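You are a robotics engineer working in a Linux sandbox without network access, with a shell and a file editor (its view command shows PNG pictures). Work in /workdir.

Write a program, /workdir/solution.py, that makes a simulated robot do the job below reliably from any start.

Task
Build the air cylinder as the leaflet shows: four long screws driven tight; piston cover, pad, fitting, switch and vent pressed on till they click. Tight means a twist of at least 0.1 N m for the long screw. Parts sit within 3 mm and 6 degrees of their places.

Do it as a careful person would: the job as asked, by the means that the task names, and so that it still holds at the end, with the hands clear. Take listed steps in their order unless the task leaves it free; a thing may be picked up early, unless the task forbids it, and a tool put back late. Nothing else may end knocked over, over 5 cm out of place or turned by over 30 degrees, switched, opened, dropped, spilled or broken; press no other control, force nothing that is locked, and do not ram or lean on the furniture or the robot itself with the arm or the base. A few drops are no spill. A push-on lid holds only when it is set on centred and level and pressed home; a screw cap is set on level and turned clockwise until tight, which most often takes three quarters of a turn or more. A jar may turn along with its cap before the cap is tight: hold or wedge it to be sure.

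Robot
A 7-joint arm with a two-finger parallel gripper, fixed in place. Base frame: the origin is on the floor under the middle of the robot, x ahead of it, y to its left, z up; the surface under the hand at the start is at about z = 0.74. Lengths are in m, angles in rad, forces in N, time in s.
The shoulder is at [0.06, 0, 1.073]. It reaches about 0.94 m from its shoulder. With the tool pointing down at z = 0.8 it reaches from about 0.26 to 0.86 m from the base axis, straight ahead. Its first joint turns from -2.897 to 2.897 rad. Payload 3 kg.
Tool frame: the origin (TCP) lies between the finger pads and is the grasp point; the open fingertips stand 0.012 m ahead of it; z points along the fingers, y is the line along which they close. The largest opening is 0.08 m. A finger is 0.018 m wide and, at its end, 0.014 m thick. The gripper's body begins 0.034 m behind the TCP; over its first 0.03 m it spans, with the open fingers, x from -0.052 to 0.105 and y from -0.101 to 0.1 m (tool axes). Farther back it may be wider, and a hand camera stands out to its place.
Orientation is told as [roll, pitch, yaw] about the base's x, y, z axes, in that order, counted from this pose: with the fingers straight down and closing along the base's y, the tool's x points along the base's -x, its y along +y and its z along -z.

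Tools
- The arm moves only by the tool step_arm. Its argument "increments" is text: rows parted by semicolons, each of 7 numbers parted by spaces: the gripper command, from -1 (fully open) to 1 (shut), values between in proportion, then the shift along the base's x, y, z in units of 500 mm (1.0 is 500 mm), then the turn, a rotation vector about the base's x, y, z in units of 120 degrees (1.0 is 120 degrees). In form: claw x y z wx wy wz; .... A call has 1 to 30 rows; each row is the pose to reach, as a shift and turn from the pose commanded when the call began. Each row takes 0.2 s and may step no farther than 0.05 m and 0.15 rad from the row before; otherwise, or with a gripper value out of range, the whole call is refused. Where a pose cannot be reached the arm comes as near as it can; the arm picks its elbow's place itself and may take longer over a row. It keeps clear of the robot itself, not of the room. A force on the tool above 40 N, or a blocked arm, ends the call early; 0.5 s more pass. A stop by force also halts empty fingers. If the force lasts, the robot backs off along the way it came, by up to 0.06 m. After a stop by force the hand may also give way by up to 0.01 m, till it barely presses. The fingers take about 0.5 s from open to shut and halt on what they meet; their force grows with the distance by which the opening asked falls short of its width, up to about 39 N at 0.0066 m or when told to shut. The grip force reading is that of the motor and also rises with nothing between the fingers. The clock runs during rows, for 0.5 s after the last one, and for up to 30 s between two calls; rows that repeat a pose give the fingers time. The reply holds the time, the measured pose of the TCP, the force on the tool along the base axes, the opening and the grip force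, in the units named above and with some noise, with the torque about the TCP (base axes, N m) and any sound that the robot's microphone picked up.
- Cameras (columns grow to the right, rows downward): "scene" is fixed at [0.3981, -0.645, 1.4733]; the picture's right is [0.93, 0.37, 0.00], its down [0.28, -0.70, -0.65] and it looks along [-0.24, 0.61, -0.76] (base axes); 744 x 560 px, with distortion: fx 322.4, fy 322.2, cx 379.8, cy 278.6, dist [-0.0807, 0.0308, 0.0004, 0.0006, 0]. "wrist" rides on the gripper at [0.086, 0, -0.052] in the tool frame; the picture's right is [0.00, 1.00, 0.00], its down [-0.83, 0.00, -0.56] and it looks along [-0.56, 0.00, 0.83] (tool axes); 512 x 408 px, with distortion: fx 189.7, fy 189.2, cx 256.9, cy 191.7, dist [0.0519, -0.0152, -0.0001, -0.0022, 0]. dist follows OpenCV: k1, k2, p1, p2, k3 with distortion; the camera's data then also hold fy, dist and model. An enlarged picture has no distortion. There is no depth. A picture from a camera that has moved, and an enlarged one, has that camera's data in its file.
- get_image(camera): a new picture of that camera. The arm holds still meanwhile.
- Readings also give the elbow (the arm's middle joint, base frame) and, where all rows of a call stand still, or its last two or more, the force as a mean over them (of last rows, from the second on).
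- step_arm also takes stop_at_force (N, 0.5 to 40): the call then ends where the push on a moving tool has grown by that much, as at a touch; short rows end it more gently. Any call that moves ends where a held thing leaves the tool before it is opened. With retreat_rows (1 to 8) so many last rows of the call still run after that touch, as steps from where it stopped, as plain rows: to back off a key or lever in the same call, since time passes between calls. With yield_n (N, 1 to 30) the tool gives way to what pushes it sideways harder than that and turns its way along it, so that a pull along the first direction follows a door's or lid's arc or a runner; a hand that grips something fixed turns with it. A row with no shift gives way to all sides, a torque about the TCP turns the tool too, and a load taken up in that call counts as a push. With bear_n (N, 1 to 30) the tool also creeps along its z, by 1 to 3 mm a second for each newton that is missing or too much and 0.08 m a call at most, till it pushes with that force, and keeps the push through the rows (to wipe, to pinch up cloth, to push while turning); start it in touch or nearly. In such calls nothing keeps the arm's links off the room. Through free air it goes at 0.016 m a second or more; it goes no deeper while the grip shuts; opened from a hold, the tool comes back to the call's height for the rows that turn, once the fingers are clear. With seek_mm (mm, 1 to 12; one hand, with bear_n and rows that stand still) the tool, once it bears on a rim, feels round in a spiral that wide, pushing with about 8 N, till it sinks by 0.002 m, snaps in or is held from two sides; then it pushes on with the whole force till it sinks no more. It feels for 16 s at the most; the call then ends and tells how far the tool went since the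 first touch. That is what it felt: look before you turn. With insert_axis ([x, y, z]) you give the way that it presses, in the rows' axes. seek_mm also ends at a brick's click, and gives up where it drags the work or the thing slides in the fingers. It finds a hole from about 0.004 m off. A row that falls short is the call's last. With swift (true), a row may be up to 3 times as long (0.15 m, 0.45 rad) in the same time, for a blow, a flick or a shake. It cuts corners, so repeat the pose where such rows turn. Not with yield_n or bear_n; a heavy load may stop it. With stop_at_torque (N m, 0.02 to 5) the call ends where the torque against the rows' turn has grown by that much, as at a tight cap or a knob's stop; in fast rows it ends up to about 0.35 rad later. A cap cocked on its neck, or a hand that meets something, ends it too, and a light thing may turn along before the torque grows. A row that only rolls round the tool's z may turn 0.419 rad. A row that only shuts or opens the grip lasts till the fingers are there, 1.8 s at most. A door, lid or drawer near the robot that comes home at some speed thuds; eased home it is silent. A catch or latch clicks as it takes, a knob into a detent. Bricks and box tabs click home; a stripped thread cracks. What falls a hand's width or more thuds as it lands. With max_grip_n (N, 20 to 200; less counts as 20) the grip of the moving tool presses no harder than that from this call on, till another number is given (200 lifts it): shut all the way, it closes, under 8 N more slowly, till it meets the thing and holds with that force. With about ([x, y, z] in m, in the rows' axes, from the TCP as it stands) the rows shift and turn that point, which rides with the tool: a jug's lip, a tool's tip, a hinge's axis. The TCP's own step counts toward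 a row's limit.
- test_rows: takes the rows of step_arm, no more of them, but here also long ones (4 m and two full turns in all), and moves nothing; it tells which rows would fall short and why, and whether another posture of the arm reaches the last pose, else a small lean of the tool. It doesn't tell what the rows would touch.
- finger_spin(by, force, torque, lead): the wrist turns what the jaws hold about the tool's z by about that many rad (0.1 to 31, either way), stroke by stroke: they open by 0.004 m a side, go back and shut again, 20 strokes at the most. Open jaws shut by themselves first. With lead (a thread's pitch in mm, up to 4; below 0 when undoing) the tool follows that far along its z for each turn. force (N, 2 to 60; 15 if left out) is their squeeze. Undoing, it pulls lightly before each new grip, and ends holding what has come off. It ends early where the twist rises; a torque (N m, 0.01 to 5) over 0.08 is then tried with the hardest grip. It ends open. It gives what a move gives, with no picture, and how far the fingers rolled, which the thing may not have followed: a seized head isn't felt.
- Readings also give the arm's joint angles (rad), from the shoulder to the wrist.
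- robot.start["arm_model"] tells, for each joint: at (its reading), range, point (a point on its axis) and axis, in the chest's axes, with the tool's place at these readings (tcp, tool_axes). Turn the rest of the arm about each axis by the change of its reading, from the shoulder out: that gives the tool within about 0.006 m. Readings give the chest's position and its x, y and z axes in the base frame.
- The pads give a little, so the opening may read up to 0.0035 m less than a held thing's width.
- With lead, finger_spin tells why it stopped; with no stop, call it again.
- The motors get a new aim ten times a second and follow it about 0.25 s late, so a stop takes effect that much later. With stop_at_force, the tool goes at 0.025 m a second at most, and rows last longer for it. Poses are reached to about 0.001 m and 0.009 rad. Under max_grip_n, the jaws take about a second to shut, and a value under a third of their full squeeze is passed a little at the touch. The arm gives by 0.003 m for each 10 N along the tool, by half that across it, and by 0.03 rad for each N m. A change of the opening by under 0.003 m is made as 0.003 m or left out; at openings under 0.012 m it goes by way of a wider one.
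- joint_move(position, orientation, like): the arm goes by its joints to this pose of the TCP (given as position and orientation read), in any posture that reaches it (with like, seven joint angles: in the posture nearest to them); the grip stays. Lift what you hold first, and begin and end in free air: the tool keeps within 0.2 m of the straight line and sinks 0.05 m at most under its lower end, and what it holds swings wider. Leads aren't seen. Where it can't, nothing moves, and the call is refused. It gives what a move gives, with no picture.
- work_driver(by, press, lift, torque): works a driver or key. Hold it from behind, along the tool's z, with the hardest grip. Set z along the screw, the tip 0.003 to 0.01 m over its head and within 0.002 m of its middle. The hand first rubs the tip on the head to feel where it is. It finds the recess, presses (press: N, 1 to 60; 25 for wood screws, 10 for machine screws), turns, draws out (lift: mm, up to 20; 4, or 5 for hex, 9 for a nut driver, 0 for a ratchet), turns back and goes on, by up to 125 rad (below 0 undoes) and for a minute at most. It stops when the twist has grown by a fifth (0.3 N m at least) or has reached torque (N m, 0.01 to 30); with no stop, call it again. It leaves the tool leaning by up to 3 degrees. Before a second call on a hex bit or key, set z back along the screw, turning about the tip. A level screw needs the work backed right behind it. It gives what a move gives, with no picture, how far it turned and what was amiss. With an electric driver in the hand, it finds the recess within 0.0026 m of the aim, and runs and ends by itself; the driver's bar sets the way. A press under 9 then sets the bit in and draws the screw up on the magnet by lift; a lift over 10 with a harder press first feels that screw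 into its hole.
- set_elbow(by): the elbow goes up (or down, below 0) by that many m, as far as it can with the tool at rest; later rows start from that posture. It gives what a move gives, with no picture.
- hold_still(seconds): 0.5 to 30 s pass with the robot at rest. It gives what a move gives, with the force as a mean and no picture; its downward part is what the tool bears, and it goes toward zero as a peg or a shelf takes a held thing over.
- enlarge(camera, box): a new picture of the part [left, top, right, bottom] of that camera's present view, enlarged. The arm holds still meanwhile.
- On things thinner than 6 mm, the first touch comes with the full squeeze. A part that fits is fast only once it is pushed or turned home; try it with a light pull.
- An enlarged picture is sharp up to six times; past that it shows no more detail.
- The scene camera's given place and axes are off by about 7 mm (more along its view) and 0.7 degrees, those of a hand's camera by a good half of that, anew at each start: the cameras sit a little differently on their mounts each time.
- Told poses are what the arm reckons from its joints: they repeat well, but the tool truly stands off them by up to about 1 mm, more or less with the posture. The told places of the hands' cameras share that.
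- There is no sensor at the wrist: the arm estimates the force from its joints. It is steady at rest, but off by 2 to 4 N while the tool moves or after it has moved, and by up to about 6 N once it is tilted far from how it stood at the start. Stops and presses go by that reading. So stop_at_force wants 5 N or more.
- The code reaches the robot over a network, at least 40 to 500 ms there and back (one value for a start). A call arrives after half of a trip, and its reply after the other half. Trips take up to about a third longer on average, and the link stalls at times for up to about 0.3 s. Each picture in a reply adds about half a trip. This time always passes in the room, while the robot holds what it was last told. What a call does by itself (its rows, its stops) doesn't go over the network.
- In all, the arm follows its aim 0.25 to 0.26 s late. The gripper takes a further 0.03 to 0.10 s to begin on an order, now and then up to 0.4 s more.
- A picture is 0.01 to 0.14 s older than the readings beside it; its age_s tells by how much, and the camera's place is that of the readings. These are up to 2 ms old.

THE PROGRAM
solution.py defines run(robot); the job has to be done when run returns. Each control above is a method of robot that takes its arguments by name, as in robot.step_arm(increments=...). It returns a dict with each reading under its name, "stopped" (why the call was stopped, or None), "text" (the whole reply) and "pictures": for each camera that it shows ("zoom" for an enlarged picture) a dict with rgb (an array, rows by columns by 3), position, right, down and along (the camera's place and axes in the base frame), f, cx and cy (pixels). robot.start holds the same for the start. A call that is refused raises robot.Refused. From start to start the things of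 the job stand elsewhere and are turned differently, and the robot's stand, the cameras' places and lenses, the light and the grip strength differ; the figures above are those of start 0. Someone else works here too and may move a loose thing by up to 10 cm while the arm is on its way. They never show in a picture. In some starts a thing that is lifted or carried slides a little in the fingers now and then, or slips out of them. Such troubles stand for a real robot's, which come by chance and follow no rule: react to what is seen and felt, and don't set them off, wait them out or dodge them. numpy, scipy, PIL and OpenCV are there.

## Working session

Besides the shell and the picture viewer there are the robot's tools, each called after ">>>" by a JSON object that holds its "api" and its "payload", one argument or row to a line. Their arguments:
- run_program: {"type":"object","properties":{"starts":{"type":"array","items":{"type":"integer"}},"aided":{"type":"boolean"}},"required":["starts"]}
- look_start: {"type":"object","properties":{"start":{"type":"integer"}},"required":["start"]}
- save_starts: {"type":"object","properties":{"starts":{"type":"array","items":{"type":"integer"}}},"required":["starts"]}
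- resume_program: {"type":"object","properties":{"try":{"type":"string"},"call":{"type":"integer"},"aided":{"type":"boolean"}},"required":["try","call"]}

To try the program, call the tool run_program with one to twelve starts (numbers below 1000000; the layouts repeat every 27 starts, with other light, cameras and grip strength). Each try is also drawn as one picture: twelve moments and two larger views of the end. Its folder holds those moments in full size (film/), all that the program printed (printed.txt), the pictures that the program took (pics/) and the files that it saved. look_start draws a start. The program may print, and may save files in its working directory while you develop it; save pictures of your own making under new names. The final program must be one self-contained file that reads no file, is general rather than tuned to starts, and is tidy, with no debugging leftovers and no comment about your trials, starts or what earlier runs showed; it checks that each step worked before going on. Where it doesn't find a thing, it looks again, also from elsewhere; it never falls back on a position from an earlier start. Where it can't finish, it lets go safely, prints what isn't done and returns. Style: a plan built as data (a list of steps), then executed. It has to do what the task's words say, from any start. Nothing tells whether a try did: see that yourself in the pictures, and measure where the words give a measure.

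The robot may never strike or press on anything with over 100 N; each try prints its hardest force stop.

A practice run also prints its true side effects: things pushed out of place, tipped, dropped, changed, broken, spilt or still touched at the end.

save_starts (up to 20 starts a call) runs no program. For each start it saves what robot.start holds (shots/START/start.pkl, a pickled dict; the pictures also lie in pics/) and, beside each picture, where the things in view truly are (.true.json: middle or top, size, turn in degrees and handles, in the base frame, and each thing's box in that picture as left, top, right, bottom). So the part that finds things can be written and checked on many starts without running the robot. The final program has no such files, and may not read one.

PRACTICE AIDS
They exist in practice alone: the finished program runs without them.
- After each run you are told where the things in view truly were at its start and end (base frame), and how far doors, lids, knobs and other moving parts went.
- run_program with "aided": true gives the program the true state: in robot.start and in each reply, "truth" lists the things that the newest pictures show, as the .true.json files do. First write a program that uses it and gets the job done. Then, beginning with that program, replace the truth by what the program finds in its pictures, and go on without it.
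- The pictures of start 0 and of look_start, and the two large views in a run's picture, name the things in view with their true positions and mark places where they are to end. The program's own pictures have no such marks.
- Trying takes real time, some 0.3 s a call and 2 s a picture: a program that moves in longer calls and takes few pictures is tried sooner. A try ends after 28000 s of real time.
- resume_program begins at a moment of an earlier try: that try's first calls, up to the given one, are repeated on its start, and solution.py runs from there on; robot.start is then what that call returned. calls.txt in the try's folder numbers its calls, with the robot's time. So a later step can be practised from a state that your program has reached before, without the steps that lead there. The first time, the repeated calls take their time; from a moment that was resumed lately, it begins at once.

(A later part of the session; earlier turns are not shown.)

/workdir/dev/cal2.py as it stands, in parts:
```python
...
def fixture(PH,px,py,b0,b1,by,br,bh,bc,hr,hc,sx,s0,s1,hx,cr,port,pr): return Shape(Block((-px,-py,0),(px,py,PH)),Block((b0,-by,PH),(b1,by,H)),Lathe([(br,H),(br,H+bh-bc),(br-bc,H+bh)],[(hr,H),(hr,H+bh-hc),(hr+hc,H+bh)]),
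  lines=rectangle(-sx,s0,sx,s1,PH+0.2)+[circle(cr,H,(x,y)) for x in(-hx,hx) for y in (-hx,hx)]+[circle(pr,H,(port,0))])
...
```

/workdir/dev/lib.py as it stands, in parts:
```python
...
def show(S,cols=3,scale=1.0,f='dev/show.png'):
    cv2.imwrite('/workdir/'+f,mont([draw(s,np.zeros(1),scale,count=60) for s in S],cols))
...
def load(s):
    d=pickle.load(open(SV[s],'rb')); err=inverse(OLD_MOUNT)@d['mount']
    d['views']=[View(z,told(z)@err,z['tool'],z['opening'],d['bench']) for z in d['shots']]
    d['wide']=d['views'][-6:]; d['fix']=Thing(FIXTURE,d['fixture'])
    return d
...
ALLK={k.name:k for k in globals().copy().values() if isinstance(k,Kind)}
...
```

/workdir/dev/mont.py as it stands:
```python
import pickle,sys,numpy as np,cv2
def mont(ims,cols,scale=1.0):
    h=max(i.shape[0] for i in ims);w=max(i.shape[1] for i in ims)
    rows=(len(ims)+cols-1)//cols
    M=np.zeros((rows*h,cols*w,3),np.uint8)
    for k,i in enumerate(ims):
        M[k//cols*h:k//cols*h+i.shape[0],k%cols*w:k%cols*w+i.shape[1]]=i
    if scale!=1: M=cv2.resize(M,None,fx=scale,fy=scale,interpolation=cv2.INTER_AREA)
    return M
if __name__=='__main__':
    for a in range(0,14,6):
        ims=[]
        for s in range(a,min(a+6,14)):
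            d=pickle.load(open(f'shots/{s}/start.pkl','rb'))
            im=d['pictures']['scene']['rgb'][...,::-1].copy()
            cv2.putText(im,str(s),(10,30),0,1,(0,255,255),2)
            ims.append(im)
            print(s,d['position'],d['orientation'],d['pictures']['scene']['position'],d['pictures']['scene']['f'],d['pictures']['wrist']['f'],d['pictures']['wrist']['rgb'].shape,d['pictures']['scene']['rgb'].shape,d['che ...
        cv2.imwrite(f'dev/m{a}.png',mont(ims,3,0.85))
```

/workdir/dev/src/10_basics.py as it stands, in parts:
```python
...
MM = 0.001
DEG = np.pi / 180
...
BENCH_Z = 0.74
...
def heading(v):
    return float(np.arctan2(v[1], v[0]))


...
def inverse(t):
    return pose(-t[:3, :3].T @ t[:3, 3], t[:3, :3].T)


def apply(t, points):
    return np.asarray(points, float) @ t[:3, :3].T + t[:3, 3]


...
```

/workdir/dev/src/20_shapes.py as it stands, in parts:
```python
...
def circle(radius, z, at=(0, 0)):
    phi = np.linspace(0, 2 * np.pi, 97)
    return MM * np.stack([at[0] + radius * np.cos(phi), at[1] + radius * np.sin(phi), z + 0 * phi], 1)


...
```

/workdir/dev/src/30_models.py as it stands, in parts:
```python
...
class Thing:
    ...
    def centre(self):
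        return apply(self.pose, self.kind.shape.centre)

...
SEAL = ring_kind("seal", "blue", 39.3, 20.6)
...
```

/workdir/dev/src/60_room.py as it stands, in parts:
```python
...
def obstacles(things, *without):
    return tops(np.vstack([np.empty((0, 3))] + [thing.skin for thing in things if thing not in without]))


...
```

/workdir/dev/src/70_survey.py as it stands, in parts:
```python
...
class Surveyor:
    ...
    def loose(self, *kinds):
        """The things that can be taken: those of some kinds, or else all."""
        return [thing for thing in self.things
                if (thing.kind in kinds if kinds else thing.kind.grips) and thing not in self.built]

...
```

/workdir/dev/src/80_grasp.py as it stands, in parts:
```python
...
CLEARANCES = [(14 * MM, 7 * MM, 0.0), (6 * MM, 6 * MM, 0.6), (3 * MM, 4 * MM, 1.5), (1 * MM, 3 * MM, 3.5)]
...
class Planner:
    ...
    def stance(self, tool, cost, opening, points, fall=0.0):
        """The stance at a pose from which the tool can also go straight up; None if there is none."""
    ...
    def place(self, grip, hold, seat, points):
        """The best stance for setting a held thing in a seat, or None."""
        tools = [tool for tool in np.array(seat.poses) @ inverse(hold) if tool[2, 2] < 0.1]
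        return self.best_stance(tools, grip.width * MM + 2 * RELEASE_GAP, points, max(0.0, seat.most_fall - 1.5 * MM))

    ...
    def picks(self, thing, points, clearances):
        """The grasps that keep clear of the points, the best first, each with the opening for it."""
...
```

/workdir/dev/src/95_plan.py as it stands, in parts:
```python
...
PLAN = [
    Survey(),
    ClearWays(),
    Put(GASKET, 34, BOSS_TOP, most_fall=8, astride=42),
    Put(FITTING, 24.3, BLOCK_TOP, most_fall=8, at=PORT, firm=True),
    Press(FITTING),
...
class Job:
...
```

```bash
cd /workdir; cat dev/src/95_plan.py dev/run.py; cat dev/h.py; cat dev/mk.sh dev/final.sh dev/lg.sh
```

```text
# ---------------------------------------------------------------- the steps

class Survey:
    def __str__(self):
        return "find the fixture, the parts and the driver"

    def run(self, job):
        job.surveyor.survey()


class ClearWays:
    def __str__(self):
        return "move aside the parts that would be hard to get at"

    def run(self, job):
        """Goes through the plan in thought, and makes room where a part could not be taken in its turn."""
        used, added = [], []
        for step in PLAN:
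            if isinstance(step, Put):
                seat = step.seat(job)
                transfer = job.clear_way(step.kind, seat, used, added)
                used += [transfer.thing] if transfer else job.parts(step.kind, seat, used)[:1]
                added.append(Thing(step.kind, seat.poses[0]))


@dataclass
class Put:
    """Sets a part in its seat. Lengths are in mm, in the fixture's frame."""
    kind: Kind
    height: float               # of the seat
    mouth: float                # the height of the rim or pin that guides the part
    most_fall: float            # how far it may slide down by itself
    astride: float = 0          # the opening at which the fingertips bear on its top
    at: tuple = (0, 0)
    firm: bool = False          # the mouth bears being felt for

    def __str__(self):
        return f"put the {self.kind.name} in its place"

    def seat(self, job):
        seated = job.frame() @ pose(np.r_[self.at, self.height] * MM)
        return Seat([seated @ likeness for likeness in self.kind.likenesses()], self.most_fall * MM,
                    job.frame()[2, 3] + self.mouth * MM, tuple(job.surveyor.built), self.firm)

    def run(self, job):
        seat = self.seat(job)
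        job.find(self.kind)
        transfer = (job.clear_way(self.kind, seat)
                    or job.planner.best_transfer(job.parts(self.kind, seat), seat, job.things, CLEARANCES))
        if not transfer:
            for part in job.parts(self.kind, seat)[:1]:
                job.surveyor.revisit(part)
            raise Trouble(f"the hand cannot get at the {self.kind.name}")
        NOTE("plan", self.kind.name, cost=(transfer.pick.cost, transfer.place.cost), fall=transfer.place.fall / MM, tilt=[np.arctan2(T[2, 0], -T[2, 2]) / DEG for T in (transfer.pick.tool, transfer.place.tool)])
        job.arm.sounds = ""
        job.hand.take(transfer)
        try:
            thing = job.hand.set_down(seat, transfer.place)
        except Lost:
            if length(flat(job.arm.tool[:3, 3] - seat.poses[0][:3, 3])) > 0.05:
                raise
            thing = job.hand.let_go(transfer.place.opening, Thing(self.kind, seat.poses[0]))
        self.check(job, thing, seat)
        job.surveyor.built.append(thing)

    def check(self, job, thing, seat):
        """Makes sure that the part has gone all the way down; one that hangs is pushed on."""
        hand = job.hand
        seen = hand.locate(thing, seat.work, 12 * MM)
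        if seen and length(seen.centre - thing.centre) < 3 * MM and angle_between(seen.pose[:3, 2], UP) < 4 * DEG:
            thing.pose = nudged(thing.pose, np.r_[np.zeros(5), wrap(seen.yaw - thing.yaw)])
            return
        reach = seat.mouth + 15 * MM - thing.pose[2, 3]
        height = hand.touch(thing, self.astride * MM, reach)
        hand.withdraw()
        if abs(height) > 3 * MM:
            seen = height > 0 and hand.locate(thing, seat.work, reach)
            if not seen:
                job.things.remove(thing)
                raise Lost(thing.kind)
            thing.pose = seen.pose
            raise Trouble(f"the {thing.kind.name} is stuck above its seat")


@dataclass
class Press:
    """Presses the part that was put last."""
    kind: Kind
    astride: float = 0

    def __str__(self):
        return f"press the {self.kind.name} on till it clicks"

    def run(self, job):
        job.hand.touch(job.surveyor.built[-1], self.astride * MM, 3 * MM)
        clicked = job.hand.press(35)
        job.hand.withdraw()
        if not clicked:
            raise Trouble(f"the {self.kind.name} did not click")


@dataclass
class Drive:
    """Drives a long screw, with the electric driver."""
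    at: tuple

    def __str__(self):
        return "drive a long screw tight"

    def run(self, job):
        standing, driven = (job.frame() @ pose(np.r_[self.at, height] * MM) for height in (SCREW_SET, SCREW_DRIVEN))
        screw = min((thing for thing in job.surveyor.built if thing.kind is SCREW),
                    key=lambda thing: length(thing.pose[:3, 3] - standing[:3, 3]))
        head = screw.skin[:, 2].max()
        over = at_height(standing, head + (4 - BIT_TIP) * MM)
        seat = Seat([over @ spin for spin in spins_of(12)], 0.0, head, tuple(job.surveyor.built))
        job.hold(DRIVER, seat)
        tool = job.hand.bring(seat).tool
        job.hand.line_up(tool)
        job.hand.lower(tool)
        tip = job.hand.drive()
        NOTE("driven", tip=None if tip is None else apply(inverse(driven), tip) / MM)
        job.pilot.require_load()
        if tip is None or tip[2] > Thing(SCREW, driven).skin[:, 2].max() - MM:
            raise Trouble("the screw is not driven home")
        screw.pose = driven


class ReturnDriver:
    def __str__(self):
        return "put the electric driver back in its rack"

    def run(self, job):
        rack = next(thing for thing in job.things if thing.kind is DRIVER_RACK)
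        seat = Seat([job.driver_home], 0.03, rack.skin[:, 2].max())
        job.hold(DRIVER, seat)
        driver = job.hand.set_down(seat)
        job.hand.look_after(driver, 2 * MM)
        if driver not in job.things or length(driver.pose[:3, 3] - job.driver_home[:3, 3]) > 10 * MM:
            raise Trouble("the driver is not in its rack")


BLOCK_TOP, BOSS_TOP, PISTON_TOP, BARREL_TOP, CAP_TOP, ROD_SHOULDER, ROD_TIP = 34, 44, 74, 137.4, 155.6, 178, 191.3
SCREW_SET, SCREW_DRIVEN = 32.5, 26.5

PLAN = [
    Survey(),
    ClearWays(),
    Put(GASKET, 34, BOSS_TOP, most_fall=8, astride=42),
    Put(FITTING, 24.3, BLOCK_TOP, most_fall=8, at=PORT, firm=True),
    Press(FITTING),
    Put(SWITCH, 20.7, BLOCK_TOP, most_fall=10, at=POCKET, firm=True),
    Press(SWITCH),
    Put(ROD, 35.8, BOSS_TOP, most_fall=4),
    Put(SEAL, 49, ROD_SHOULDER, most_fall=125, astride=25),
    Put(MAGNET, 57, ROD_SHOULDER, most_fall=117, astride=25),
    Put(SEAL, 65, ROD_SHOULDER, most_fall=109, astride=25),
    Put(COVER, 74, ROD_SHOULDER, most_fall=100, astride=21),
    Press(COVER, astride=21),
    Put(SPRING, 82, ROD_SHOULDER, most_fall=90, astride=21),
    Put(BUMPER, 122.5, ROD_SHOULDER, most_fall=52, astride=21),
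    Put(BARREL, 37.4, PISTON_TOP, most_fall=28, astride=34),
    Put(CAP, 137.6, BARREL_TOP, most_fall=4, astride=34),
    *[Put(SCREW, SCREW_SET, CAP_TOP, most_fall=30, at=at) for at in BOLTS],
    *[Drive(at) for at in BOLTS],
    ReturnDriver(),
    Put(BUSH, 139.6, ROD_SHOULDER, most_fall=13, astride=21),
    Put(WIPER, 160.8, ROD_SHOULDER, most_fall=14, astride=21),
    Put(PAD, 178.3, ROD_TIP, most_fall=9, firm=True),
    Press(PAD),
    Put(VENT, 144.6, CAP_TOP, most_fall=8, at=VENT_HOLE, firm=True),
    Press(VENT),
]


# ---------------------------------------------------------------- the job

class Job:
    VEERS = np.array([0, 0, 50, -50, 0, 100, -100, 25, -25, 0]) * DEG      # the side from which each try comes

    def __init__(self, robot):
        self.arm, self.things = Arm(robot), []
        self.pilot = Pilot(self.arm, self.things)
        self.surveyor = Surveyor(self.pilot, Camera(self.arm))
        self.planner = Planner(self.arm.chain, self.things)
        self.untangler = Untangler(self.surveyor, self.planner)
        self.hand = Hand(self.surveyor, self.planner)
        self.driver_home = None

    def frame(self):
        """The fixture's frame; once the front cap is on, turned as that is."""
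        built = self.surveyor.built
        host = next((thing for thing in built if thing.kind is CAP), built[0])
        return pose(built[0].pose[:3, 3], host.pose[:3, :3])

    def parts(self, kind, seat, used=()):
        """The parts to choose from for a seat: one that is stuck there, or else all of the kind."""
        parts = [thing for thing in self.surveyor.loose(kind) if thing not in used]
        return [thing for thing in parts if length(flat(thing.centre - seat.poses[0][:3, 3])) < 15 * MM] or parts

    def shift(self, way):
        """Moves a thing out of the way."""
        NOTE(type(way).__name__, way.thing.kind.name, cost=way.pick.cost, opening=way.pick.opening / MM, tilt=np.arctan2(way.pick.tool[2, 0], -way.pick.tool[2, 2]) / DEG)
        if isinstance(way, Drag):
            self.hand.drag(way)
        else:
            self.hand.take(way)
            self.hand.lay_down(way.place)

    def find(self, kind):
        """Makes sure that a loose thing of a kind is known. If none is to be seen, looks under the front cap."""
        surveyor = self.surveyor
        if not surveyor.loose(kind) and surveyor.search_bench([kind]):
            for cap in surveyor.loose(CAP):
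                spot, way = cap.centre, self.untangler.way_out(cap, self.things)
                if way:
                    self.shift(way)
                    surveyor.search_near([kind], spot)
        if not surveyor.loose(kind):
            raise DeadEnd(f"the {kind.name} is not to be seen")

    def clear_way(self, kind, seat, used=(), added=()):
        """Moves things aside till a part of a kind can be brought to a seat with room to spare, in a scene
        that lacks the used things and has the added ones. Returns the transfer for that, or None."""
        for moves_left in (4, 3, 2, 1, 0):
            scene = [thing for thing in self.things if thing not in used] + list(added)
            parts = self.parts(kind, seat, used)
            transfer = self.planner.best_transfer(parts, seat, scene)
            remedies = (self.untangler.remedy(part, seat, scene) for part in parts)
            remedy = moves_left and not transfer and next(filter(None, remedies), None)
            if not remedy:
                NOTE("rehearsed", kind.name, cost=(transfer.pick.cost, transfer.place.cost) if transfer else "NONE")
                break
            NOTE("making room for", kind.name)
            self.shift(remedy)
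        return transfer

    def hold(self, kind, seat):
        """Takes a tool for use at a seat, unless it is in the hand."""
        if not self.pilot.load:
            self.find(kind)
            transfer = self.planner.best_transfer(self.surveyor.loose(kind), seat, self.things, CLEARANCES)
            if not transfer:
                raise Trouble(f"the hand cannot get at the {kind.name}")
            self.hand.take(transfer)
            if self.driver_home is None:
                self.driver_home = levelled(transfer.thing)

    def recover(self, trouble):
        """Searches for a thing that has gone astray, or puts a held part back where it was taken."""
        if isinstance(trouble, Lost):
            self.arm.aim_fingers(WIDE_OPEN)
            self.surveyor.fallen.add(trouble.kind)
            self.surveyor.search_near([trouble.kind], self.arm.tool[:3, 3])
        elif self.pilot.load:
            self.arm.fingers(self.pilot.grip.closed * MM)
            self.pilot.require_load()
            if self.pilot.load.kind is not DRIVER:
                self.hand.lay_down(self.hand.taken.pick)

    def do(self, step):
        """Carries out a step, and tries again from another side where it goes wrong."""
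        last_trouble = None
        for veer in self.VEERS:
            self.planner.veer = veer
            try:
                self.recover(last_trouble)
                return step.run(self)
            except (Trouble, self.arm.robot.Refused) as trouble:
                print(f"While trying to {step}: {trouble}.")
                NOTE("TROUBLE", trouble)
                last_trouble = trouble
        raise DeadEnd(f"could not {step}")

    def finish(self):
        """Leaves the hand empty and well above the bench."""
        if self.pilot.load:
            with suppress(Trouble):
                self.hand.lay_down(self.hand.taken.pick)
        if self.pilot.load:
            self.hand.lower(at_height(self.arm.tool, BENCH_Z))
            self.arm.fingers(WIDE_OPEN)
            self.pilot.load = None
        self.arm.move(self.pilot.raised(self.arm.tool, 0.28), speed=0.1)


def run(robot):
    job, steps = Job(robot), list(PLAN)
    try:
        while steps:
            job.do(steps[0])
            steps.pop(0)
    except DeadEnd as trouble:
        print(f"Stopped: {trouble}. Not done: {'; '.join(map(str, steps))}.")
    job.finish()
    if not steps:
        print("The air cylinder is built.")


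# ---------------------------------------------------------------- DEV HARNESS
import pickle, os, json, time, traceback
CFG = json.load(open('/workdir/dev/cfg.json'))
KINDS = {k.name: k for k in list(globals().values()) if isinstance(k, Kind)}
TIMES = {}; LOG = []; PICS = [0]; CLOCK = [0.0]; CALLS = [0]
def fmt(v):
    if isinstance(v, str) or v is None: return str(v)
    a = np.asarray(v, float)
    return '%.2f' % a if a.ndim == 0 else '[' + ' '.join('%.2f' % x for x in a.ravel()) + ']'
def log(s):
    with open('log.txt', 'a') as f: f.write('%6.1f %s\n' % (CLOCK[0], s))
def NOTE(*a, view=None, things=(), quiet=False, **k):
    tag = ''
    if view is not None:
        PICS[0] += 1; tag = ' #%d' % PICS[0]
        pickle.dump(dict(rgb=view.rgb, f=view.f, c=view.centre + 0.5, camera=view.camera, tool=view.tool, hand=view.hand.kind.shape.solids[0].centre, bench=view.bench,
                         opening=JOB[0].arm.opening, things=[(t.kind.name, t.pose) for t in things], all=[(t.kind.name, t.pose) for t in JOB[0].pilot.things], tag=' '.join(map(str, a))), open('v%03d.pkl' % PICS[0], 'wb'))
    log(' '.join(map(str, a)) + ' ' + ' '.join(f'{n}={fmt(v)}' for n, v in k.items()) + tag)
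JOB = [None]
class Tap:
    def __init__(s, robot, start): s.robot, s.start, s.Refused, s.last = robot, start, robot.Refused, robot.start
    def __getattr__(s, n):
        f = getattr(s.robot, n)
        def call(**k):
            t0 = time.time()
            try: r = f(**k); TIMES[n] = np.add(TIMES.get(n, 0), [1, time.time() - t0])
            except s.Refused as e:
                log(f'   REFUSED {n}: {e}'); raise
            CLOCK[0] = r.get('clock', CLOCK[0]); CALLS[0] += 1
            if 'position' in r: s.last = r
            extra = [x for x in r if x not in ('clock', 'position', 'orientation', 'ft_force', 'moment', 'gripper_width', 'grip_force', 'joint angles', 'elbow', 'chest position', 'chest axes', 'stopped', 'text', 'pictures', 'truth', 'mean force') and not x.startswith(('joints allow', 'stopped in', 'stops so far'))]
            if r.get('stopped') or (extra and n != 'enlarge'): log(f'   {n}: stopped={str(r.get("stopped"))[:60]} F={fmt(r.get("ft_force", 0))} ' + ' '.join(f'{x}={r[x]}' for x in extra))
            with open('replies.txt', 'a') as g: g.write(f'--- {CALLS[0]} {n} ' + ' '.join(f'{a}={b}' for a, b in k.items() if a != 'increments') + '\n' + r.get('text', '') + '\n')
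            return r
        return call
def pack(t): return (t.kind.name, t.pose)
def save_state(job, name, index):
    sv, cam = job.surveyor, job.surveyor.camera
    start = dict(job.arm.robot.start); load = None
    if job.pilot.load:
        k = job.hand.taken; g = k.grasp
        load = dict(load=pack(job.pilot.load), thing=pack(k.thing), grip=k.thing.kind.grips.index(g.grip), g=(g.tool, g.hold, g.cost), pick=vars(k.pick), place=vars(k.place))
    pickle.dump(dict(start=start, index=index, calls=CALLS[0], things=[pack(t) for t in sv.things], built=[sv.things.index(t) for t in sv.built], load=load, home=job.driver_home, outline=sv.outline,
                     told_mount=cam.told_mount, error=cam.error, bench=cam.bench, offset=job.arm.offset, claw=job.arm.claw), open(f'state{index:02d}.pkl', 'wb'))
    log(f'== STATE {index} call {CALLS[0]} real {time.time() - T0:.0f}: {name}')
def load_state(robot, path):
    d = pickle.load(open(path, 'rb')); job = Job(Tap(robot, d['start'])); sv, cam = job.surveyor, job.surveyor.camera
    un = lambda a: Thing(KINDS[a[0]], a[1])
    sv.things.extend(un(a) for a in d['things']); sv.built.extend(sv.things[i] for i in d['built']); sv.fixture = sv.built[0]
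    cam.told_mount, cam.error, cam.bench, job.arm.offset, job.arm.claw = d['told_mount'], d['error'], d['bench'], d['offset'], d['claw']
    job.driver_home = d.get('home')
    sv.outline = d['outline'] if 'outline' in d else apply(sv.fixture.pose, [[-.6,-.19,0],[.6,-.19,0],[.6,.41,0],[-.6,.41,0]])[:, :2].astype(np.float32)
    if d.get('load'):
        L = d['load']; job.pilot.load = un(L['load']); th = un(L['thing'])
        job.hand.taken = Transfer(th, Grasp(th.kind.grips[L['grip']], *L['g']), Stance(**L['pick']), Stance(**L['place'])); job.pilot.grip = job.hand.taken.grasp.grip
    CALLS[0] = d['calls']
    if 'position' in robot.start: job.arm.read(robot.start)
    else: job.arm.read(job.arm.robot.hold_still(seconds=0.5))
    return job, d['index']
T0 = time.time()
def run(robot):
    try:
        if CFG.get('resume'):
            job, first = load_state(robot, CFG['resume']); first = CFG.get('first', first)
        else:
            job, first = Job(Tap(robot, robot.start)), 0
        JOB[0] = job
        if CFG.get('exec'): exec(open(CFG['exec']).read(), {**globals(), 'job': job})
        last = min(len(PLAN), CFG.get('until', 99))
        for index, step in list(enumerate(PLAN))[first:last]:
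            if index: save_state(job, step, index)
            job.do(step)
            if not index: log('found: ' + ', '.join(t.kind.name for t in job.surveyor.things))
        save_state(job, 'end', max(first, last))
        job.finish()
    except Exception:
        log(traceback.format_exc()); print('EXC', traceback.format_exc()[-300:])
    print('real %.0f s' % (time.time() - T0), {k: v.round().tolist() for k, v in TIMES.items()}, 'cpu %.0f' % time.process_time())
#!/bin/sh
# usage: dev/mk.sh '{"resume":..., "until":..}'
cd /workdir; echo "${1:-{\}}" > dev/cfg.json; cat dev/src/*.py dev/h.py > solution.py; python3 -c "import ast;ast.parse(open('solution.py').read())"; cat dev/cfg.json
#!/bin/sh
cd /workdir; cat dev/src/*.py dev/run.py | grep -v '^ *NOTE(' > solution.py; python3 -c "import ast;ast.parse(open('solution.py').read())"; grep -c NOTE solution.py; wc solution.py
#!/bin/sh
grep -v '  confirm\|  found\| aim \|pressing\|rehearsed\|step_arm: stopped=stopped in row .*changed\|draw out\|STATE\| grip ' /workdir/runs/$1/log.txt | cut -c1-${2:-150}
```

```bash
cd /workdir; cat dev/p1.py; cat dev/lib.py; cat dev/v.py; ls dev; ls runs | tail -20; ls shots | head -60
```

```text
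from lib import *
import lib, traceback
from multiprocessing import Pool
TT=pickle.load(open('dev/found/true.pkl','rb'))
tilt=lambda T:round(np.arctan2(T[2,0],-T[2,2])/DEG)
def setup(s):
    d=pickle.load(open(SV[s],'rb'))
    class R: start={**d['start'],'pictures':{'wrist':{'position':np.array(d['start']['position'])+[-.086,0,.052]}}}
    job=Job(R()); job.things+= [t for t in found(s) if t.kind not in LOOSE and t.kind is not GASKET]+[Thing(ALLK[n],p) for n,p in TT[s]]
    job.surveyor.fixture=job.things[0]; job.surveyor.built=[job.things[0]]
    job.surveyor.outline=apply(job.things[0].pose, [[-.6,-.19,0],[.6,-.19,0],[.6,.41,0],[-.6,.41,0]])[:, :2].astype(np.float32)
    return job
def work(s):
    job=setup(s); out=[]; t0=time.time(); pl=job.planner
    class H:
        def take(h,x): h.x=x
        def lay_down(h,st):
            x=h.x; old=x.thing.centre; x.thing.pose=shifted(st.tool,-UP*st.fall)@x.grasp.hold
            out.append('[aside %s %.1f/%.1f by %d]'%(x.thing.kind.name,x.pick.cost,x.place.cost,length(x.thing.centre-old)/MM))
        def drag(h,x):
            old=copy(x.thing); x.thing.pose=x.pick.tool@x.path[-1]@inverse(x.pick.tool)@old.pose
            out.append('[DRAG %s %.1f op%d t%d by %s tw %d]'%(old.kind.name,x.pick.cost,x.pick.opening/MM,tilt(x.pick.tool),np.round(job.frame()[:3,:3].T@(x.thing.centre-old.centre)/MM)[:2],wrap(x.thing.yaw-old.yaw)/DEG))
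    job.hand=H()
    try:
        ClearWays().run(job); out.append('(%.0fs)'%(time.time()-t0))
        for step in PLAN:
            if isinstance(step,Put):
                k=step.kind; seat=step.seat(job); t1=time.time()
                if not job.parts(k,seat): out.append('(no %s)'%k.name); job.things.append(Thing(k,seat.poses[0])); job.surveyor.built.append(job.things[-1]); continue
                x=job.clear_way(k,seat) or out.append('tight') or pl.best_transfer(job.parts(k,seat),seat,job.things,CLEARANCES)
                if x:
                    t=x.thing
                    if '-v' in sys.argv or x.pick.cost>3 or x.place.cost>5.5 or time.time()-t1>6: out.append('%s %.1f/%.1f t%d/%d f%d %.0fs'%(k.name[-6:],x.pick.cost,x.place.cost,tilt(x.pick.tool),tilt(x.place.tool),x.place.fall/MM,time.time()-t1))
                else: t=job.parts(k,seat)[0]; out.append('**%s NONE'%k.name)
                t.pose=seat.poses[0]; job.surveyor.built.append(t)
                try: pl.pushing(t,step.astride*MM)
                except Trouble as e: out.append('**nopush '+k.name)
        st=Drive(BOLTS[0]); over=job.frame()@pose(np.r_[BOLTS[0],164]*MM)
        x=pl.best_transfer(job.surveyor.loose(DRIVER),Seat([over@s for s in spins_of(12)],0.0),job.things,CLEARANCES)
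        out.append('driver %.1f t%d'%(x.pick.cost,tilt(x.pick.tool)) if x else '**driver NONE')
    except Exception: out.append(traceback.format_exc())
    return '%d %.0fs '%(s,time.time()-t0)+'; '.join(out)
if __name__=='__main__':
    cv2.setNumThreads(1)
    with Pool(2) as p:
        for o in p.imap(work,[int(a) for a in sys.argv[1:] if a!='-v'] or sorted(SV)): print(o,flush=True)
import glob,pickle,sys,time
for f in sorted(glob.glob('/workdir/dev/src/*.py')): exec(compile(open(f).read(),f,'exec'))
from mont import mont
def NOTE(*a,**k): pass
EYE0=pose([0.0864,0,-0.052],np.stack([EY,np.cross([-0.5615,0,0.8275],EY),[-0.5615,0,0.8275]],1))
def told(z): return pose(z['position'],Rotation.from_matrix(np.stack([z['right'],z['down'],z['along']],1)).as_matrix())
def draw(s,x,scale=1,col=(0,0,255),im=None,count=25):
    if im is None: im=cv2.resize(s.view.rgb[...,::-1],None,fx=scale,fy=scale,interpolation=cv2.INTER_CUBIC)
    px,n,m=s.edges(x,count)
    for p in (px+0.5)*scale-0.5: 
        q=tuple(np.round(p).astype(int)); 
        if 0<=q[0]<im.shape[1] and 0<=q[1]<im.shape[0]: im[q[1],q[0]]=col
    return im
def line_res(sights,x,width=1.5):
    """per line mean residual solved as radial / z offsets (mm)"""
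    shape=sights[0].shape; keep=shape.lines; sol=shape.solids
    for k,l in enumerate(keep):
        A=[];b=[];w=[]
        for s in sights:
            t=s.place(x); eye=inverse(t)[:3,3]
            if len(l)==2: P=np.linspace(l[0],l[1],42)[1:-1]; W=np.tile(unit(l[1]-l[0]),(40,1))
            else: P=l[:-1]; W=unit(np.roll(P,-1,0)-np.roll(P,1,0))
            ok=~shape.hides(P,eye)&s.view.within(s.view.project(apply(t,P)),5)
            for sh,wh in s.screens: ok&=~sh.hides(apply(inverse(wh)@t,P),inverse(wh)[:3,3])
            P=P[ok];W=W[ok]
            if len(P)<3: continue
            pr=lambda Q:s.view.project(apply(t,Q))
            px=pr(P); n=unit(pr(P+W*1e-4)-px)[:,::-1]*[1,-1]
            o,wt=nearest_edges(s.view,px,n,width)
            D=[EX,EY,UP]+([np.cross(W,UP)] if len(l)>2 else [])
            A.append(np.stack([((pr(P+d*1e-5)-px)*n).sum(1)*100 for d in D],1)); b.append(o); w.append(wt)
        if not A: continue
        A=np.vstack(A);b=np.concatenate(b);w=np.concatenate(w); st=np.zeros(A.shape[1])
        for _ in range(6):
            tr=w/(1+((b-A@st)/1.0)**2)**2; st=np.linalg.solve((A.T*tr)@A+np.eye(len(st))*2,(A.T*tr)@b)
        desc=f'line {np.round(l[0]/MM,1)}->{np.round(l[1]/MM,1)}' if len(l)==2 else f'circ c{np.round(l[:-1].mean(0)/MM,1)} r{length(l[0]-l[:-1].mean(0))/MM:.2f}'
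        print(desc,'n',len(b),'sup %.2f'%tr.mean(),'d',np.round(st,2))
np.set_printoptions(suppress=True,linewidth=200,precision=4)
def fit_dims(build,dims,items,widths=(4,3,2,1.5,1.2,1,1),prior=3.0,verbose=True,fixed=()):
    """items: list of (view, place(y)->pose in camera, screens); y shared unknown vector with spread"""
    (items,spread)=items; names=[n for n in dims if n not in fixed]; dims=dict(dims); d0=dict(dims); spread=np.array(spread,float); y=np.zeros(len(spread))
    def mk(dd):
        global SKIN_STEP
        SKIN_STEP=0.03
        try: return build(**dd)
        finally: SKIN_STEP=0.004
    def pts(shape,eye,counts=None,step=0.0006):
        L=shape.lines+[l for so in shape.solids for l in so.outline(eye)]; P=[];W=[];C=[]
        if counts is not None and len(counts)!=len(L): return None
        for k,l in enumerate(L):
            run=np.r_[0,np.cumsum(np.linalg.norm(np.diff(l,axis=0),axis=1))]+1e-12*np.arange(len(l))
            c=counts[k] if counts else max(2,min(80,round(run[-1]/step))); at=(np.arange(c)+.5)/c*run[-1]
            P.append(np.stack([np.interp(at,run,l[:,j]) for j in range(3)],1)); W.append(unit(np.diff(l,axis=0))[np.clip(np.searchsorted(run,at)-1,0,len(l)-2)]); C.append(c)
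        return np.vstack(P),np.vstack(W),C
    for width in widths:
        shape=mk(dims); alts=[mk({**dims,n:dims[n]+0.01}) for n in names]
        A=[];b=[];w=[]
        for v,place,screens in items:
            t=place(y); eye=inverse(t)[:3,3]; P,W,C=pts(shape,eye)
            ok=~shape.hides(P,eye)&v.within(v.project(apply(t,P)),5)
            for sh,wh in screens: ok&=~sh.hides(apply(inverse(wh)@t,P),inverse(wh)[:3,3])
            if ok.sum()<3: continue
            px=v.project(apply(t,P[ok])); n=unit(v.project(apply(t,P[ok]+W[ok]*1e-4))-px)[:,::-1]*[1,-1]
            o,wt=nearest_edges(v,px,n,width)
            cols=[]
            for a in alts:
                q=pts(a,eye,C); cols.append(((v.project(apply(t,q[0][ok]))-px)*n).sum(1)/0.01*prior if q else 0*o)
            cols+=[((v.project(apply(place(y+1e-5*e),P[ok]))-px)*n).sum(1)/1e-5*s for e,s in zip(np.eye(len(y)),spread)]
            A.append(np.stack(cols,1));b.append(o);w.append(wt)
        A=np.vstack(A);b=np.concatenate(b);w=np.concatenate(w); st=np.zeros(A.shape[1])
        cur=np.r_[[(dims[n]-d0[n])/prior for n in names],y/spread]
        for _ in range(4):
            tr=w/(1+((b-A@st)/width)**2)**2; Hm=(A.T*tr*.1)@A+np.eye(len(st)); st=np.linalg.solve(Hm,(A.T*tr*.1)@b-cur)
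        for k,n in enumerate(names): dims[n]+=st[k]*prior
        y=y+st[len(names):]*spread
    sd=np.sqrt(np.diag(np.linalg.inv(Hm)))
    if verbose: print('sup %.2f'%tr.mean(),' '.join(f'{n}={dims[n]:.2f}({sd[k]*prior:.2f})' for k,n in enumerate(names)),'| y',np.round(y[:12]*1000,2))
    shape=build(**dims)
    return dims,y,[Sighting(v,shape,lambda x,p=place:p(y),sc) for v,place,sc in items]
def show(S,cols=3,scale=1.0,f='dev/show.png'):
    cv2.imwrite('/workdir/'+f,mont([draw(s,np.zeros(1),scale,count=60) for s in S],cols))
KN={'piston rod':ROD,'piston seal':SEAL,'magnet ring':MAGNET,'return spring':SPRING,'bumper ring':BUMPER,'barrel gasket':GASKET,'cylinder barrel':BARREL,'front cap':CAP,'rod bush':BUSH,'piston cover':COVER,'stopper pad':PAD,'air fitting':FITTING,'vent filter':VENT,'piston switch':SWITCH,'long screw':SCREW,'wiper ring':WIPER}
OLD_MOUNT=pose([0.0864,0,-0.052],Camera.AXES)
SV={int(f.split('start')[1].split('/')[0]):f for f in sorted(glob.glob('/workdir/runs/01[457]_*/sv.pkl'))}
def load(s):
    d=pickle.load(open(SV[s],'rb')); err=inverse(OLD_MOUNT)@d['mount']
    d['views']=[View(z,told(z)@err,z['tool'],z['opening'],d['bench']) for z in d['shots']]
    d['wide']=d['views'][-6:]; d['fix']=Thing(FIXTURE,d['fixture'])
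    return d
def overlay(v,things,scale=1,col=(0,0,255)):
    im=cv2.resize(v.rgb[...,::-1],None,fx=scale,fy=scale,interpolation=cv2.INTER_CUBIC)
    for t in things: draw(Sighting(v,t.kind.shape,lambda x:t.pose),np.zeros(1),scale,col,im,40)
    return im
ALLK={k.name:k for k in globals().copy().values() if isinstance(k,Kind)}
def found(s): return [Thing(ALLK[n],p) for n,p in pickle.load(open(f'/workdir/dev/found/{s}.pkl','rb'))]
def true_things(d,screens):
    out=[]
    for t in d['truth']:
        k=KN[t['name']]
        if k is SCREW or k is SWITCH: continue
        rest=k.rests[-1] if t['tilt']>45 else k.rests[0]
        c=[]
        for y in (np.arange(4)*90 if t['tilt']>45 or k is CAP else [0]):
            T=pose(rot=turn(UP*(t['yaw']+y)*DEG))@rest; T=shifted(T,t['centre']-apply(T,k.shape.centre)); th=Thing(k,T)
            th,s=measure(th,d['wide'],resting_spread(k,1.5*MM),screens); p=PaintTest(th,d['wide'],screens).scores([th.pose])[0]; th.sp=(s,p); c.append((s*p,th))
        th=max(c,key=lambda a:a[0])[1]
        if not any(o.kind is k and length(o.centre-th.centre)<.01 for o in out): out.append(th)
    return out
"""v.py RUN n n n ... -> montage of noted views with overlays"""
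from lib import *
def loadv(run,n):
    d=pickle.load(open(glob.glob(f'/workdir/runs/{run}*/v{n:03d}.pkl')[0],'rb'))
    v=View(dict(rgb=d['rgb'],f=d['f'],cx=d['c'][0],cy=d['c'][1]),d['camera'],d['tool'],d['opening'],d['bench'])
    return v,[Thing(ALLK[k],p) for k,p in d['things']],[Thing(ALLK[k],p) for k,p in d['all']],d['tag']
def over(v,things,screens=(),scale=1):
    im=cv2.resize(v.rgb[...,::-1],None,fx=scale,fy=scale,interpolation=cv2.INTER_CUBIC)
    for i,t in enumerate(things): draw(Sighting(v,t.kind.shape,lambda x:t.pose,[o for o in [*things,*screens] if length(o.centre-t.centre)>.003 or o.kind is not t.kind]),np.zeros(1),scale,(0,0,255) if i==0 else (0,255,0),im,40)
    return im
if __name__=='__main__':
    ims=[]
    for n in sys.argv[2:]:
        v,th,al,tag=loadv(sys.argv[1],int(n)); im=over(v,th,al); cv2.putText(im,f'{n} {tag}',(4,16),0,.5,(0,255,255),1); ims.append(im)
    cv2.imwrite('/workdir/dev/show.png',mont(ims,min(len(ims),3 if len(ims)!=4 else 2)))
a1.py
base.py
c1.py
cal1.py
cal2.py
cal3.py
cal4.py
cal5.py
cal6.py
cfg.json
col1.py
d1.py
d2.py
d3.py
e1.py
e2.py
e3.py
e4.py
ed.py
eye4.pkl
f1.py
f2.py
f3.py
f3f.out
f4.py
final.sh
found
h.py
hand.py
leaf.png
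lg.sh
lib.py
m0.png
m12.png
m6.png
mk.sh
mont.py
p1.out
p1.py
p2.py
p3.py
rect.py
run.py
s1.py
s2.py
show.png
show.py
show2.png
src
src_bak1
src_draft
stitch.py
sv.py
t.py
tr.py
v.py
vv.py
x1.py
x2.py
x3.py
x4.py
030_start54
031_start30
032_start125
032_start31
032_start59
032_start63
032_start69
032_start97
033_start137
033_start139
033_start142
033_start145
033_start147
033_start149
033_start150
033_start151
033_start153
033_start154
033_start156
033_start157
0
1
10
11
12
13
14
15
16
17
18
19
2
20
21
22
23
24
25
26
27
28
29
3
4
5
6
7
8
9
```

```bash
cd /workdir; dev/lg.sh 033_start157 170 | head -120
```

```text
  27.5 found: fixture, switch rack, switch, driver rack, electric driver, hand driver, screw rack, long screw, long screw, long screw, long screw, cap holder, leaflet, le
  27.5 making room for fitting 
  27.5 Transfer seal cost=0.74 opening=51.30 tilt=5.00
  77.3 making room for seal 
  77.3 Transfer front cap cost=1.42 opening=69.60 tilt=2.29
 112.8 plan gasket cost=[0.97 0.76] fall=5.00 tilt=[-0.00 0.01]
 147.9 lowered short=0.30 fall=5.00 force=[-1.50 3.40 1.40]
 150.3 locate gasket score=0.64 off=[0.10 -0.05 -0.52] lean=0.15 yaw=0.00 shift=[-0.07 0.28 0.34] #6
 150.3 plan fitting cost=[1.10 0.88] fall=0.00 tilt=[40.70 -49.99]
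 157.7   nearby fitting here=0.26 there=0.30 shift=[-0.26 -0.67 1.51]
 178.4 lowered short=9.44 fall=0.00 force=[1.80 2.30 -1.20]
 181.6    step_arm: stopped=stopped in row 8: it sank and bears again, or is held from t F=[1.40 3.50 0.00] the tool went since the first touch=[-0.001, -0.0007, -0.0098]
 181.6 felt short=-0.66 aside=[-0.68 0.47 -0.66] force=[1.40 3.50 0.00]
 184.3 locate fitting score=0.35 off=[-0.34 -0.87 -0.17] lean=0.34 yaw=0.00 shift=[-0.50 -0.07 1.03] #10
 193.4 touch fitting height=0.55 force=[-0.90 2.10 0.70]
 196.5    step_arm: stopped=None F=[-7.00 -2.20 23.20] heard=snap
 197.9 plan switch cost=[0.17 0.29] fall=0.00 tilt=[-0.00 -0.00]
 219.9 lowered short=1.04 fall=0.00 force=[-1.00 -0.30 2.00]
 222.2 locate switch score=0.62 off=[-0.09 0.01 0.09] lean=1.35 yaw=0.11 shift=[0.93 -0.04 -0.46] #14
 228.9 touch switch height=1.61 force=[0.70 1.50 2.70]
 231.2    step_arm: stopped=None F=[-3.10 -0.10 16.80] heard=snap
 232.6 plan rod cost=[2.32 0.52] fall=0.00 tilt=[-4.96 89.99]
 257.0 lowered short=0.46 fall=0.00 force=[-0.90 4.60 -1.00]
 259.8 locate rod score=0.73 off=[0.29 -0.05 -0.23] lean=0.32 yaw=0.00 shift=[1.48 -0.41 0.29] #18
 259.8 plan seal cost=[0.09 3.33] fall=110.59 tilt=[-0.00 0.01]
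 282.1 lowered short=0.41 fall=110.59 force=[-0.30 0.00 2.00]
 284.4 locate seal score=0.64 off=[0.06 -0.26 0.76] lean=0.29 yaw=0.00 shift=[0.28 0.08 -0.58] #22
 284.4 plan magnet cost=[3.71 2.92] fall=96.92 tilt=[35.00 35.01]
 308.8 lowered short=0.04 fall=96.92 force=[-2.00 -0.50 0.90]
 311.1 locate magnet score=0.47 off=[0.72 0.32 0.43] lean=0.20 yaw=0.00 shift=[-0.60 0.30 -1.12] #26
 321.8 TROUBLE the hand cannot get at the seal 
 333.4 TROUBLE the hand cannot get at the seal 
 343.8 TROUBLE the hand cannot get at the seal 
 354.0 TROUBLE the hand cannot get at the seal 
 364.2 TROUBLE the hand cannot get at the seal 
 373.8 TROUBLE the hand cannot get at the seal 
 383.5 TROUBLE the hand cannot get at the seal 
 393.6 TROUBLE the hand cannot get at the seal 
 403.8 TROUBLE the hand cannot get at the seal 
 413.3 TROUBLE the hand cannot get at the seal 
 413.3 Traceback (most recent call last):
  File "solution.py", line 2533, in run
    job.do(step)
    ~~~~~~^^^^^^
  File "solution.py", line 2448, in do
    raise DeadEnd(f"could not {step}")
<run_path>.DeadEnd: could not put the seal in its place
```

```bash
cd /workdir; head -60 runs/033_start157/log.txt | cut -c1-170; ls runs/033_start157 | head -80; cat dev/vv.py
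```

```text
  27.5   found switch rack score=0.64 at=[377.44 441.30 750.76]
  27.5   found driver rack score=0.62 at=[887.49 124.05 773.74]
  27.5   found screw rack score=0.61 at=[783.03 32.35 767.95]
  27.5   found cap holder score=0.59 at=[640.18 81.60 744.36]
  27.5   found leaflet score=0.55 at=[683.43 528.72 871.58]
  27.5   found gasket holder score=0.51 at=[445.32 218.15 747.82]
  27.5   found seal score=0.59 at=[143.83 532.58 743.11]
  27.5   found piston cover score=0.54 at=[395.41 642.96 743.22]
  27.5   found seal score=0.51 at=[521.89 72.16 742.72]
  27.5   found spring score=0.49 at=[241.48 516.72 759.39]
  27.5   found pad score=0.49 at=[932.94 -113.93 750.68]
  27.5   found bumper score=0.49 at=[515.05 164.39 743.44]
  27.5   found wiper score=0.47 at=[647.42 -30.67 743.06]
  27.5   found front cap score=0.45 at=[584.97 118.52 750.97]
  27.5   found bush score=0.44 at=[725.53 171.34 749.46]
  27.5   found vent score=0.44 at=[617.14 371.15 747.54]
  27.5   found magnet score=0.44 at=[637.90 408.62 743.23]
  27.5   found barrel score=0.41 at=[700.63 330.94 788.21]
  27.5   found fitting score=0.40 at=[163.51 559.40 746.94]
  27.5   found rod score=0.34 at=[470.57 421.20 752.22]
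  27.5 found: fixture, switch rack, switch, driver rack, electric driver, hand driver, screw rack, long screw, long screw, long screw, long screw, cap holder, leaflet, le
  27.5 == STATE 1 call 22 real 272: move aside the parts that would be hard to get at
  27.5 rehearsed gasket cost=[0.97 0.76]
  27.5 making room for fitting 
  27.5 Transfer seal cost=0.74 opening=51.30 tilt=5.00
  60.3   confirm seal score=0.52 shift=[0.25 0.49 0.00]
  60.3   confirm spring score=0.46 shift=[1.31 1.14 0.02]
  60.3   confirm fitting score=0.35 shift=[0.50 0.55 -0.00]
  62.7   confirm seal score=0.51 shift=[-0.59 -0.18 0.98] #1
  66.9 grip seal short=0.28 opening=37.80 width=39.30
  74.9    step_arm: stopped=stopped in row 6: the force on the tool changed by as much a F=[-0.60 1.80 0.70] 
  77.3   confirm seal score=0.65 shift=[-0.34 -0.73 -0.72]
  77.3 rehearsed fitting cost=[1.40 3.02]
  77.3 rehearsed switch cost=[0.17 0.29]
  77.3 rehearsed rod cost=[2.32 0.52]
  77.3 rehearsed seal cost=[0.09 3.33]
  77.3 rehearsed magnet cost=[3.73 2.92]
  77.3 making room for seal 
  77.3 Transfer front cap cost=1.42 opening=69.60 tilt=2.29
  94.7   confirm seal score=0.71 shift=[-0.67 -0.25 0.02]
  94.7   confirm bumper score=0.48 shift=[-0.47 0.23 -0.00]
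  94.7   confirm front cap score=0.50 shift=[-0.04 0.11 0.07]
  97.3   confirm front cap score=0.44 shift=[0.88 -0.26 -0.57] #2
 101.7 grip front cap short=0.45 opening=57.70 width=57.60
 112.8   confirm front cap score=0.50 shift=[0.45 0.67 0.27]
 112.8 rehearsed seal cost=NONE
 112.8 rehearsed piston cover cost=[0.13 2.57]
 112.8 rehearsed spring cost=[0.01 2.12]
 112.8 rehearsed bumper cost=[0.27 1.46]
 112.8 rehearsed barrel cost=[0.01 1.40]
 112.8 rehearsed front cap cost=[0.68 0.04]
 112.8 rehearsed long screw cost=[0.00 1.18]
 112.8 rehearsed long screw cost=[0.00 1.24]
 112.8 rehearsed long screw cost=[0.01 1.25]
 112.8 rehearsed long screw cost=[0.04 1.18]
 112.8 rehearsed bush cost=[0.79 1.70]
 112.8 rehearsed wiper cost=[0.11 0.86]
 112.8 rehearsed pad cost=[3.25 0.13]
 112.8 rehearsed vent cost=NONE
 112.8 == STATE 2 call 51 real 663: put the gasket in its place
calls.txt
film
film.png
log.txt
pics
printed.txt
replies.txt
solution.py
state01.pkl
state02.pkl
state03.pkl
state04.pkl
state05.pkl
state06.pkl
state07.pkl
state08.pkl
state09.pkl
state10.pkl
v001.pkl
v002.pkl
v003.pkl
v004.pkl
v005.pkl
v006.pkl
v007.pkl
v008.pkl
v009.pkl
v010.pkl
v011.pkl
v012.pkl
v013.pkl
v014.pkl
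v015.pkl
v016.pkl
v017.pkl
v018.pkl
v019.pkl
v020.pkl
v021.pkl
v022.pkl
v023.pkl
v024.pkl
v025.pkl
v026.pkl
v027.pkl
v028.pkl
v029.pkl
v030.pkl
v031.pkl
v032.pkl
v033.pkl
v034.pkl
v035.pkl
v036.pkl
v037.pkl
v038.pkl
v039.pkl
v040.pkl
v041.pkl
v042.pkl
v043.pkl
v044.pkl
v045.pkl
v046.pkl
"""vv.py run:n run:n ..."""
from v import *
ims=[]
for a in sys.argv[1:]:
    r,n=a.split(':'); v,th,al,tag=loadv(r,int(n)); im=over(v,th,al); cv2.putText(im,f'{a} {tag}',(4,16),0,.5,(0,255,255),1); ims.append(im)
cv2.imwrite('/workdir/dev/show.png',mont(ims,min(len(ims),3 if len(ims)!=4 else 2)))
```

```bash
cd /workdir; cat > dev/st.py <<'EOF'
"""offline loader of saved states, and a top-down plot"""
from lib import *
def state(run,n):
    d=pickle.load(open(f'/workdir/runs/{run}/state{n:02d}.pkl','rb'))
    class R: start=d['start']; Refused=Exception
    job=Job(R()); sv=job.surveyor; cam=sv.camera
    job.things+=[Thing(ALLK[k],p) for k,p in d['things']]; sv.built.extend(job.things[i] for i in d['built']); sv.fixture=sv.built[0]; sv.outline=d['outline']
    cam.told_mount,cam.error,cam.bench=d['told_mount'],d['error'],d['bench']
    return job
def plot(job,centre=None,span=0.7,extra=(),f='/workdir/dev/show.png'):
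    F=job.surveyor.fixture.pose; B=inverse(F); c=np.array([0,.08,0]) if centre is None else apply(B,centre)
    W=1200; s=W/(2*span); H=700; im=np.full((H,W,3),255,np.uint8)
    px=lambda P:np.c_[W/2+(apply(B,P)[:,0]-c[0])*s,H/2-(apply(B,P)[:,1]-c[1])*s].astype(int)
    pts=np.vstack([t.skin for t in job.things]+list(extra)); o=np.argsort(pts[:,2]); pts=pts[o]
    col=cv2.applyColorMap(np.clip((pts[:,2]-BENCH_Z)/0.12*255,0,255).astype(np.uint8)[:,None],cv2.COLORMAP_JET)[:,0]
    for p,k in zip(px(pts),col): cv2.circle(im,tuple(p),max(1,int(s*0.002)),tuple(map(int,k)),-1)
    for t in job.things: cv2.putText(im,t.kind.name,tuple(px(t.centre[None])[0]),0,.45,(0,0,0),1)
    cv2.polylines(im,[px(np.c_[job.surveyor.outline,np.full(len(job.surveyor.outline),BENCH_Z)])],True,(0,0,0))
    cv2.circle(im,tuple(px(job.arm.chain.shoulder[None])[0]),8,(0,0,255),-1)
    for r in (.3,.75,.85): cv2.circle(im,tuple(px(job.arm.chain.shoulder[None])[0]),int(r*s),(150,150,255),1)
    cv2.imwrite(f,im)
EOF
cat > dev/t1.py <<'EOF'
from st import *
job=state('033_start157',10)
plot(job)
seal=job.surveyor.loose(SEAL)[0]; pl=job.planner
seat=PLAN[10].seat(job); pts=obstacles(job.things,seal)
print(seal.centre)
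n=0
for g,op in pl.picks(seal,pts,CLEARANCES):
    s=pl.stance(g.tool,g.cost,op,pts); p=pl.place(g.grip,g.hold,seat,pts) if s else None
    print('%.2f'%g.cost,round(op/MM),'tilt',round(np.arctan2(g.tool[2,0],-g.tool[2,2])/DEG),'yaw',round(heading(g.tool[:3,1])/DEG),s and round(s.cost,2),p and round(p.cost,2)); n+=1
    if n>30: break
EOF
cd dev; export OMP_NUM_THREADS=1 OPENBLAS_NUM_THREADS=1; cd ..; python3 dev/t1.py
```

```text
[0.5212 0.0719 0.7427]
```

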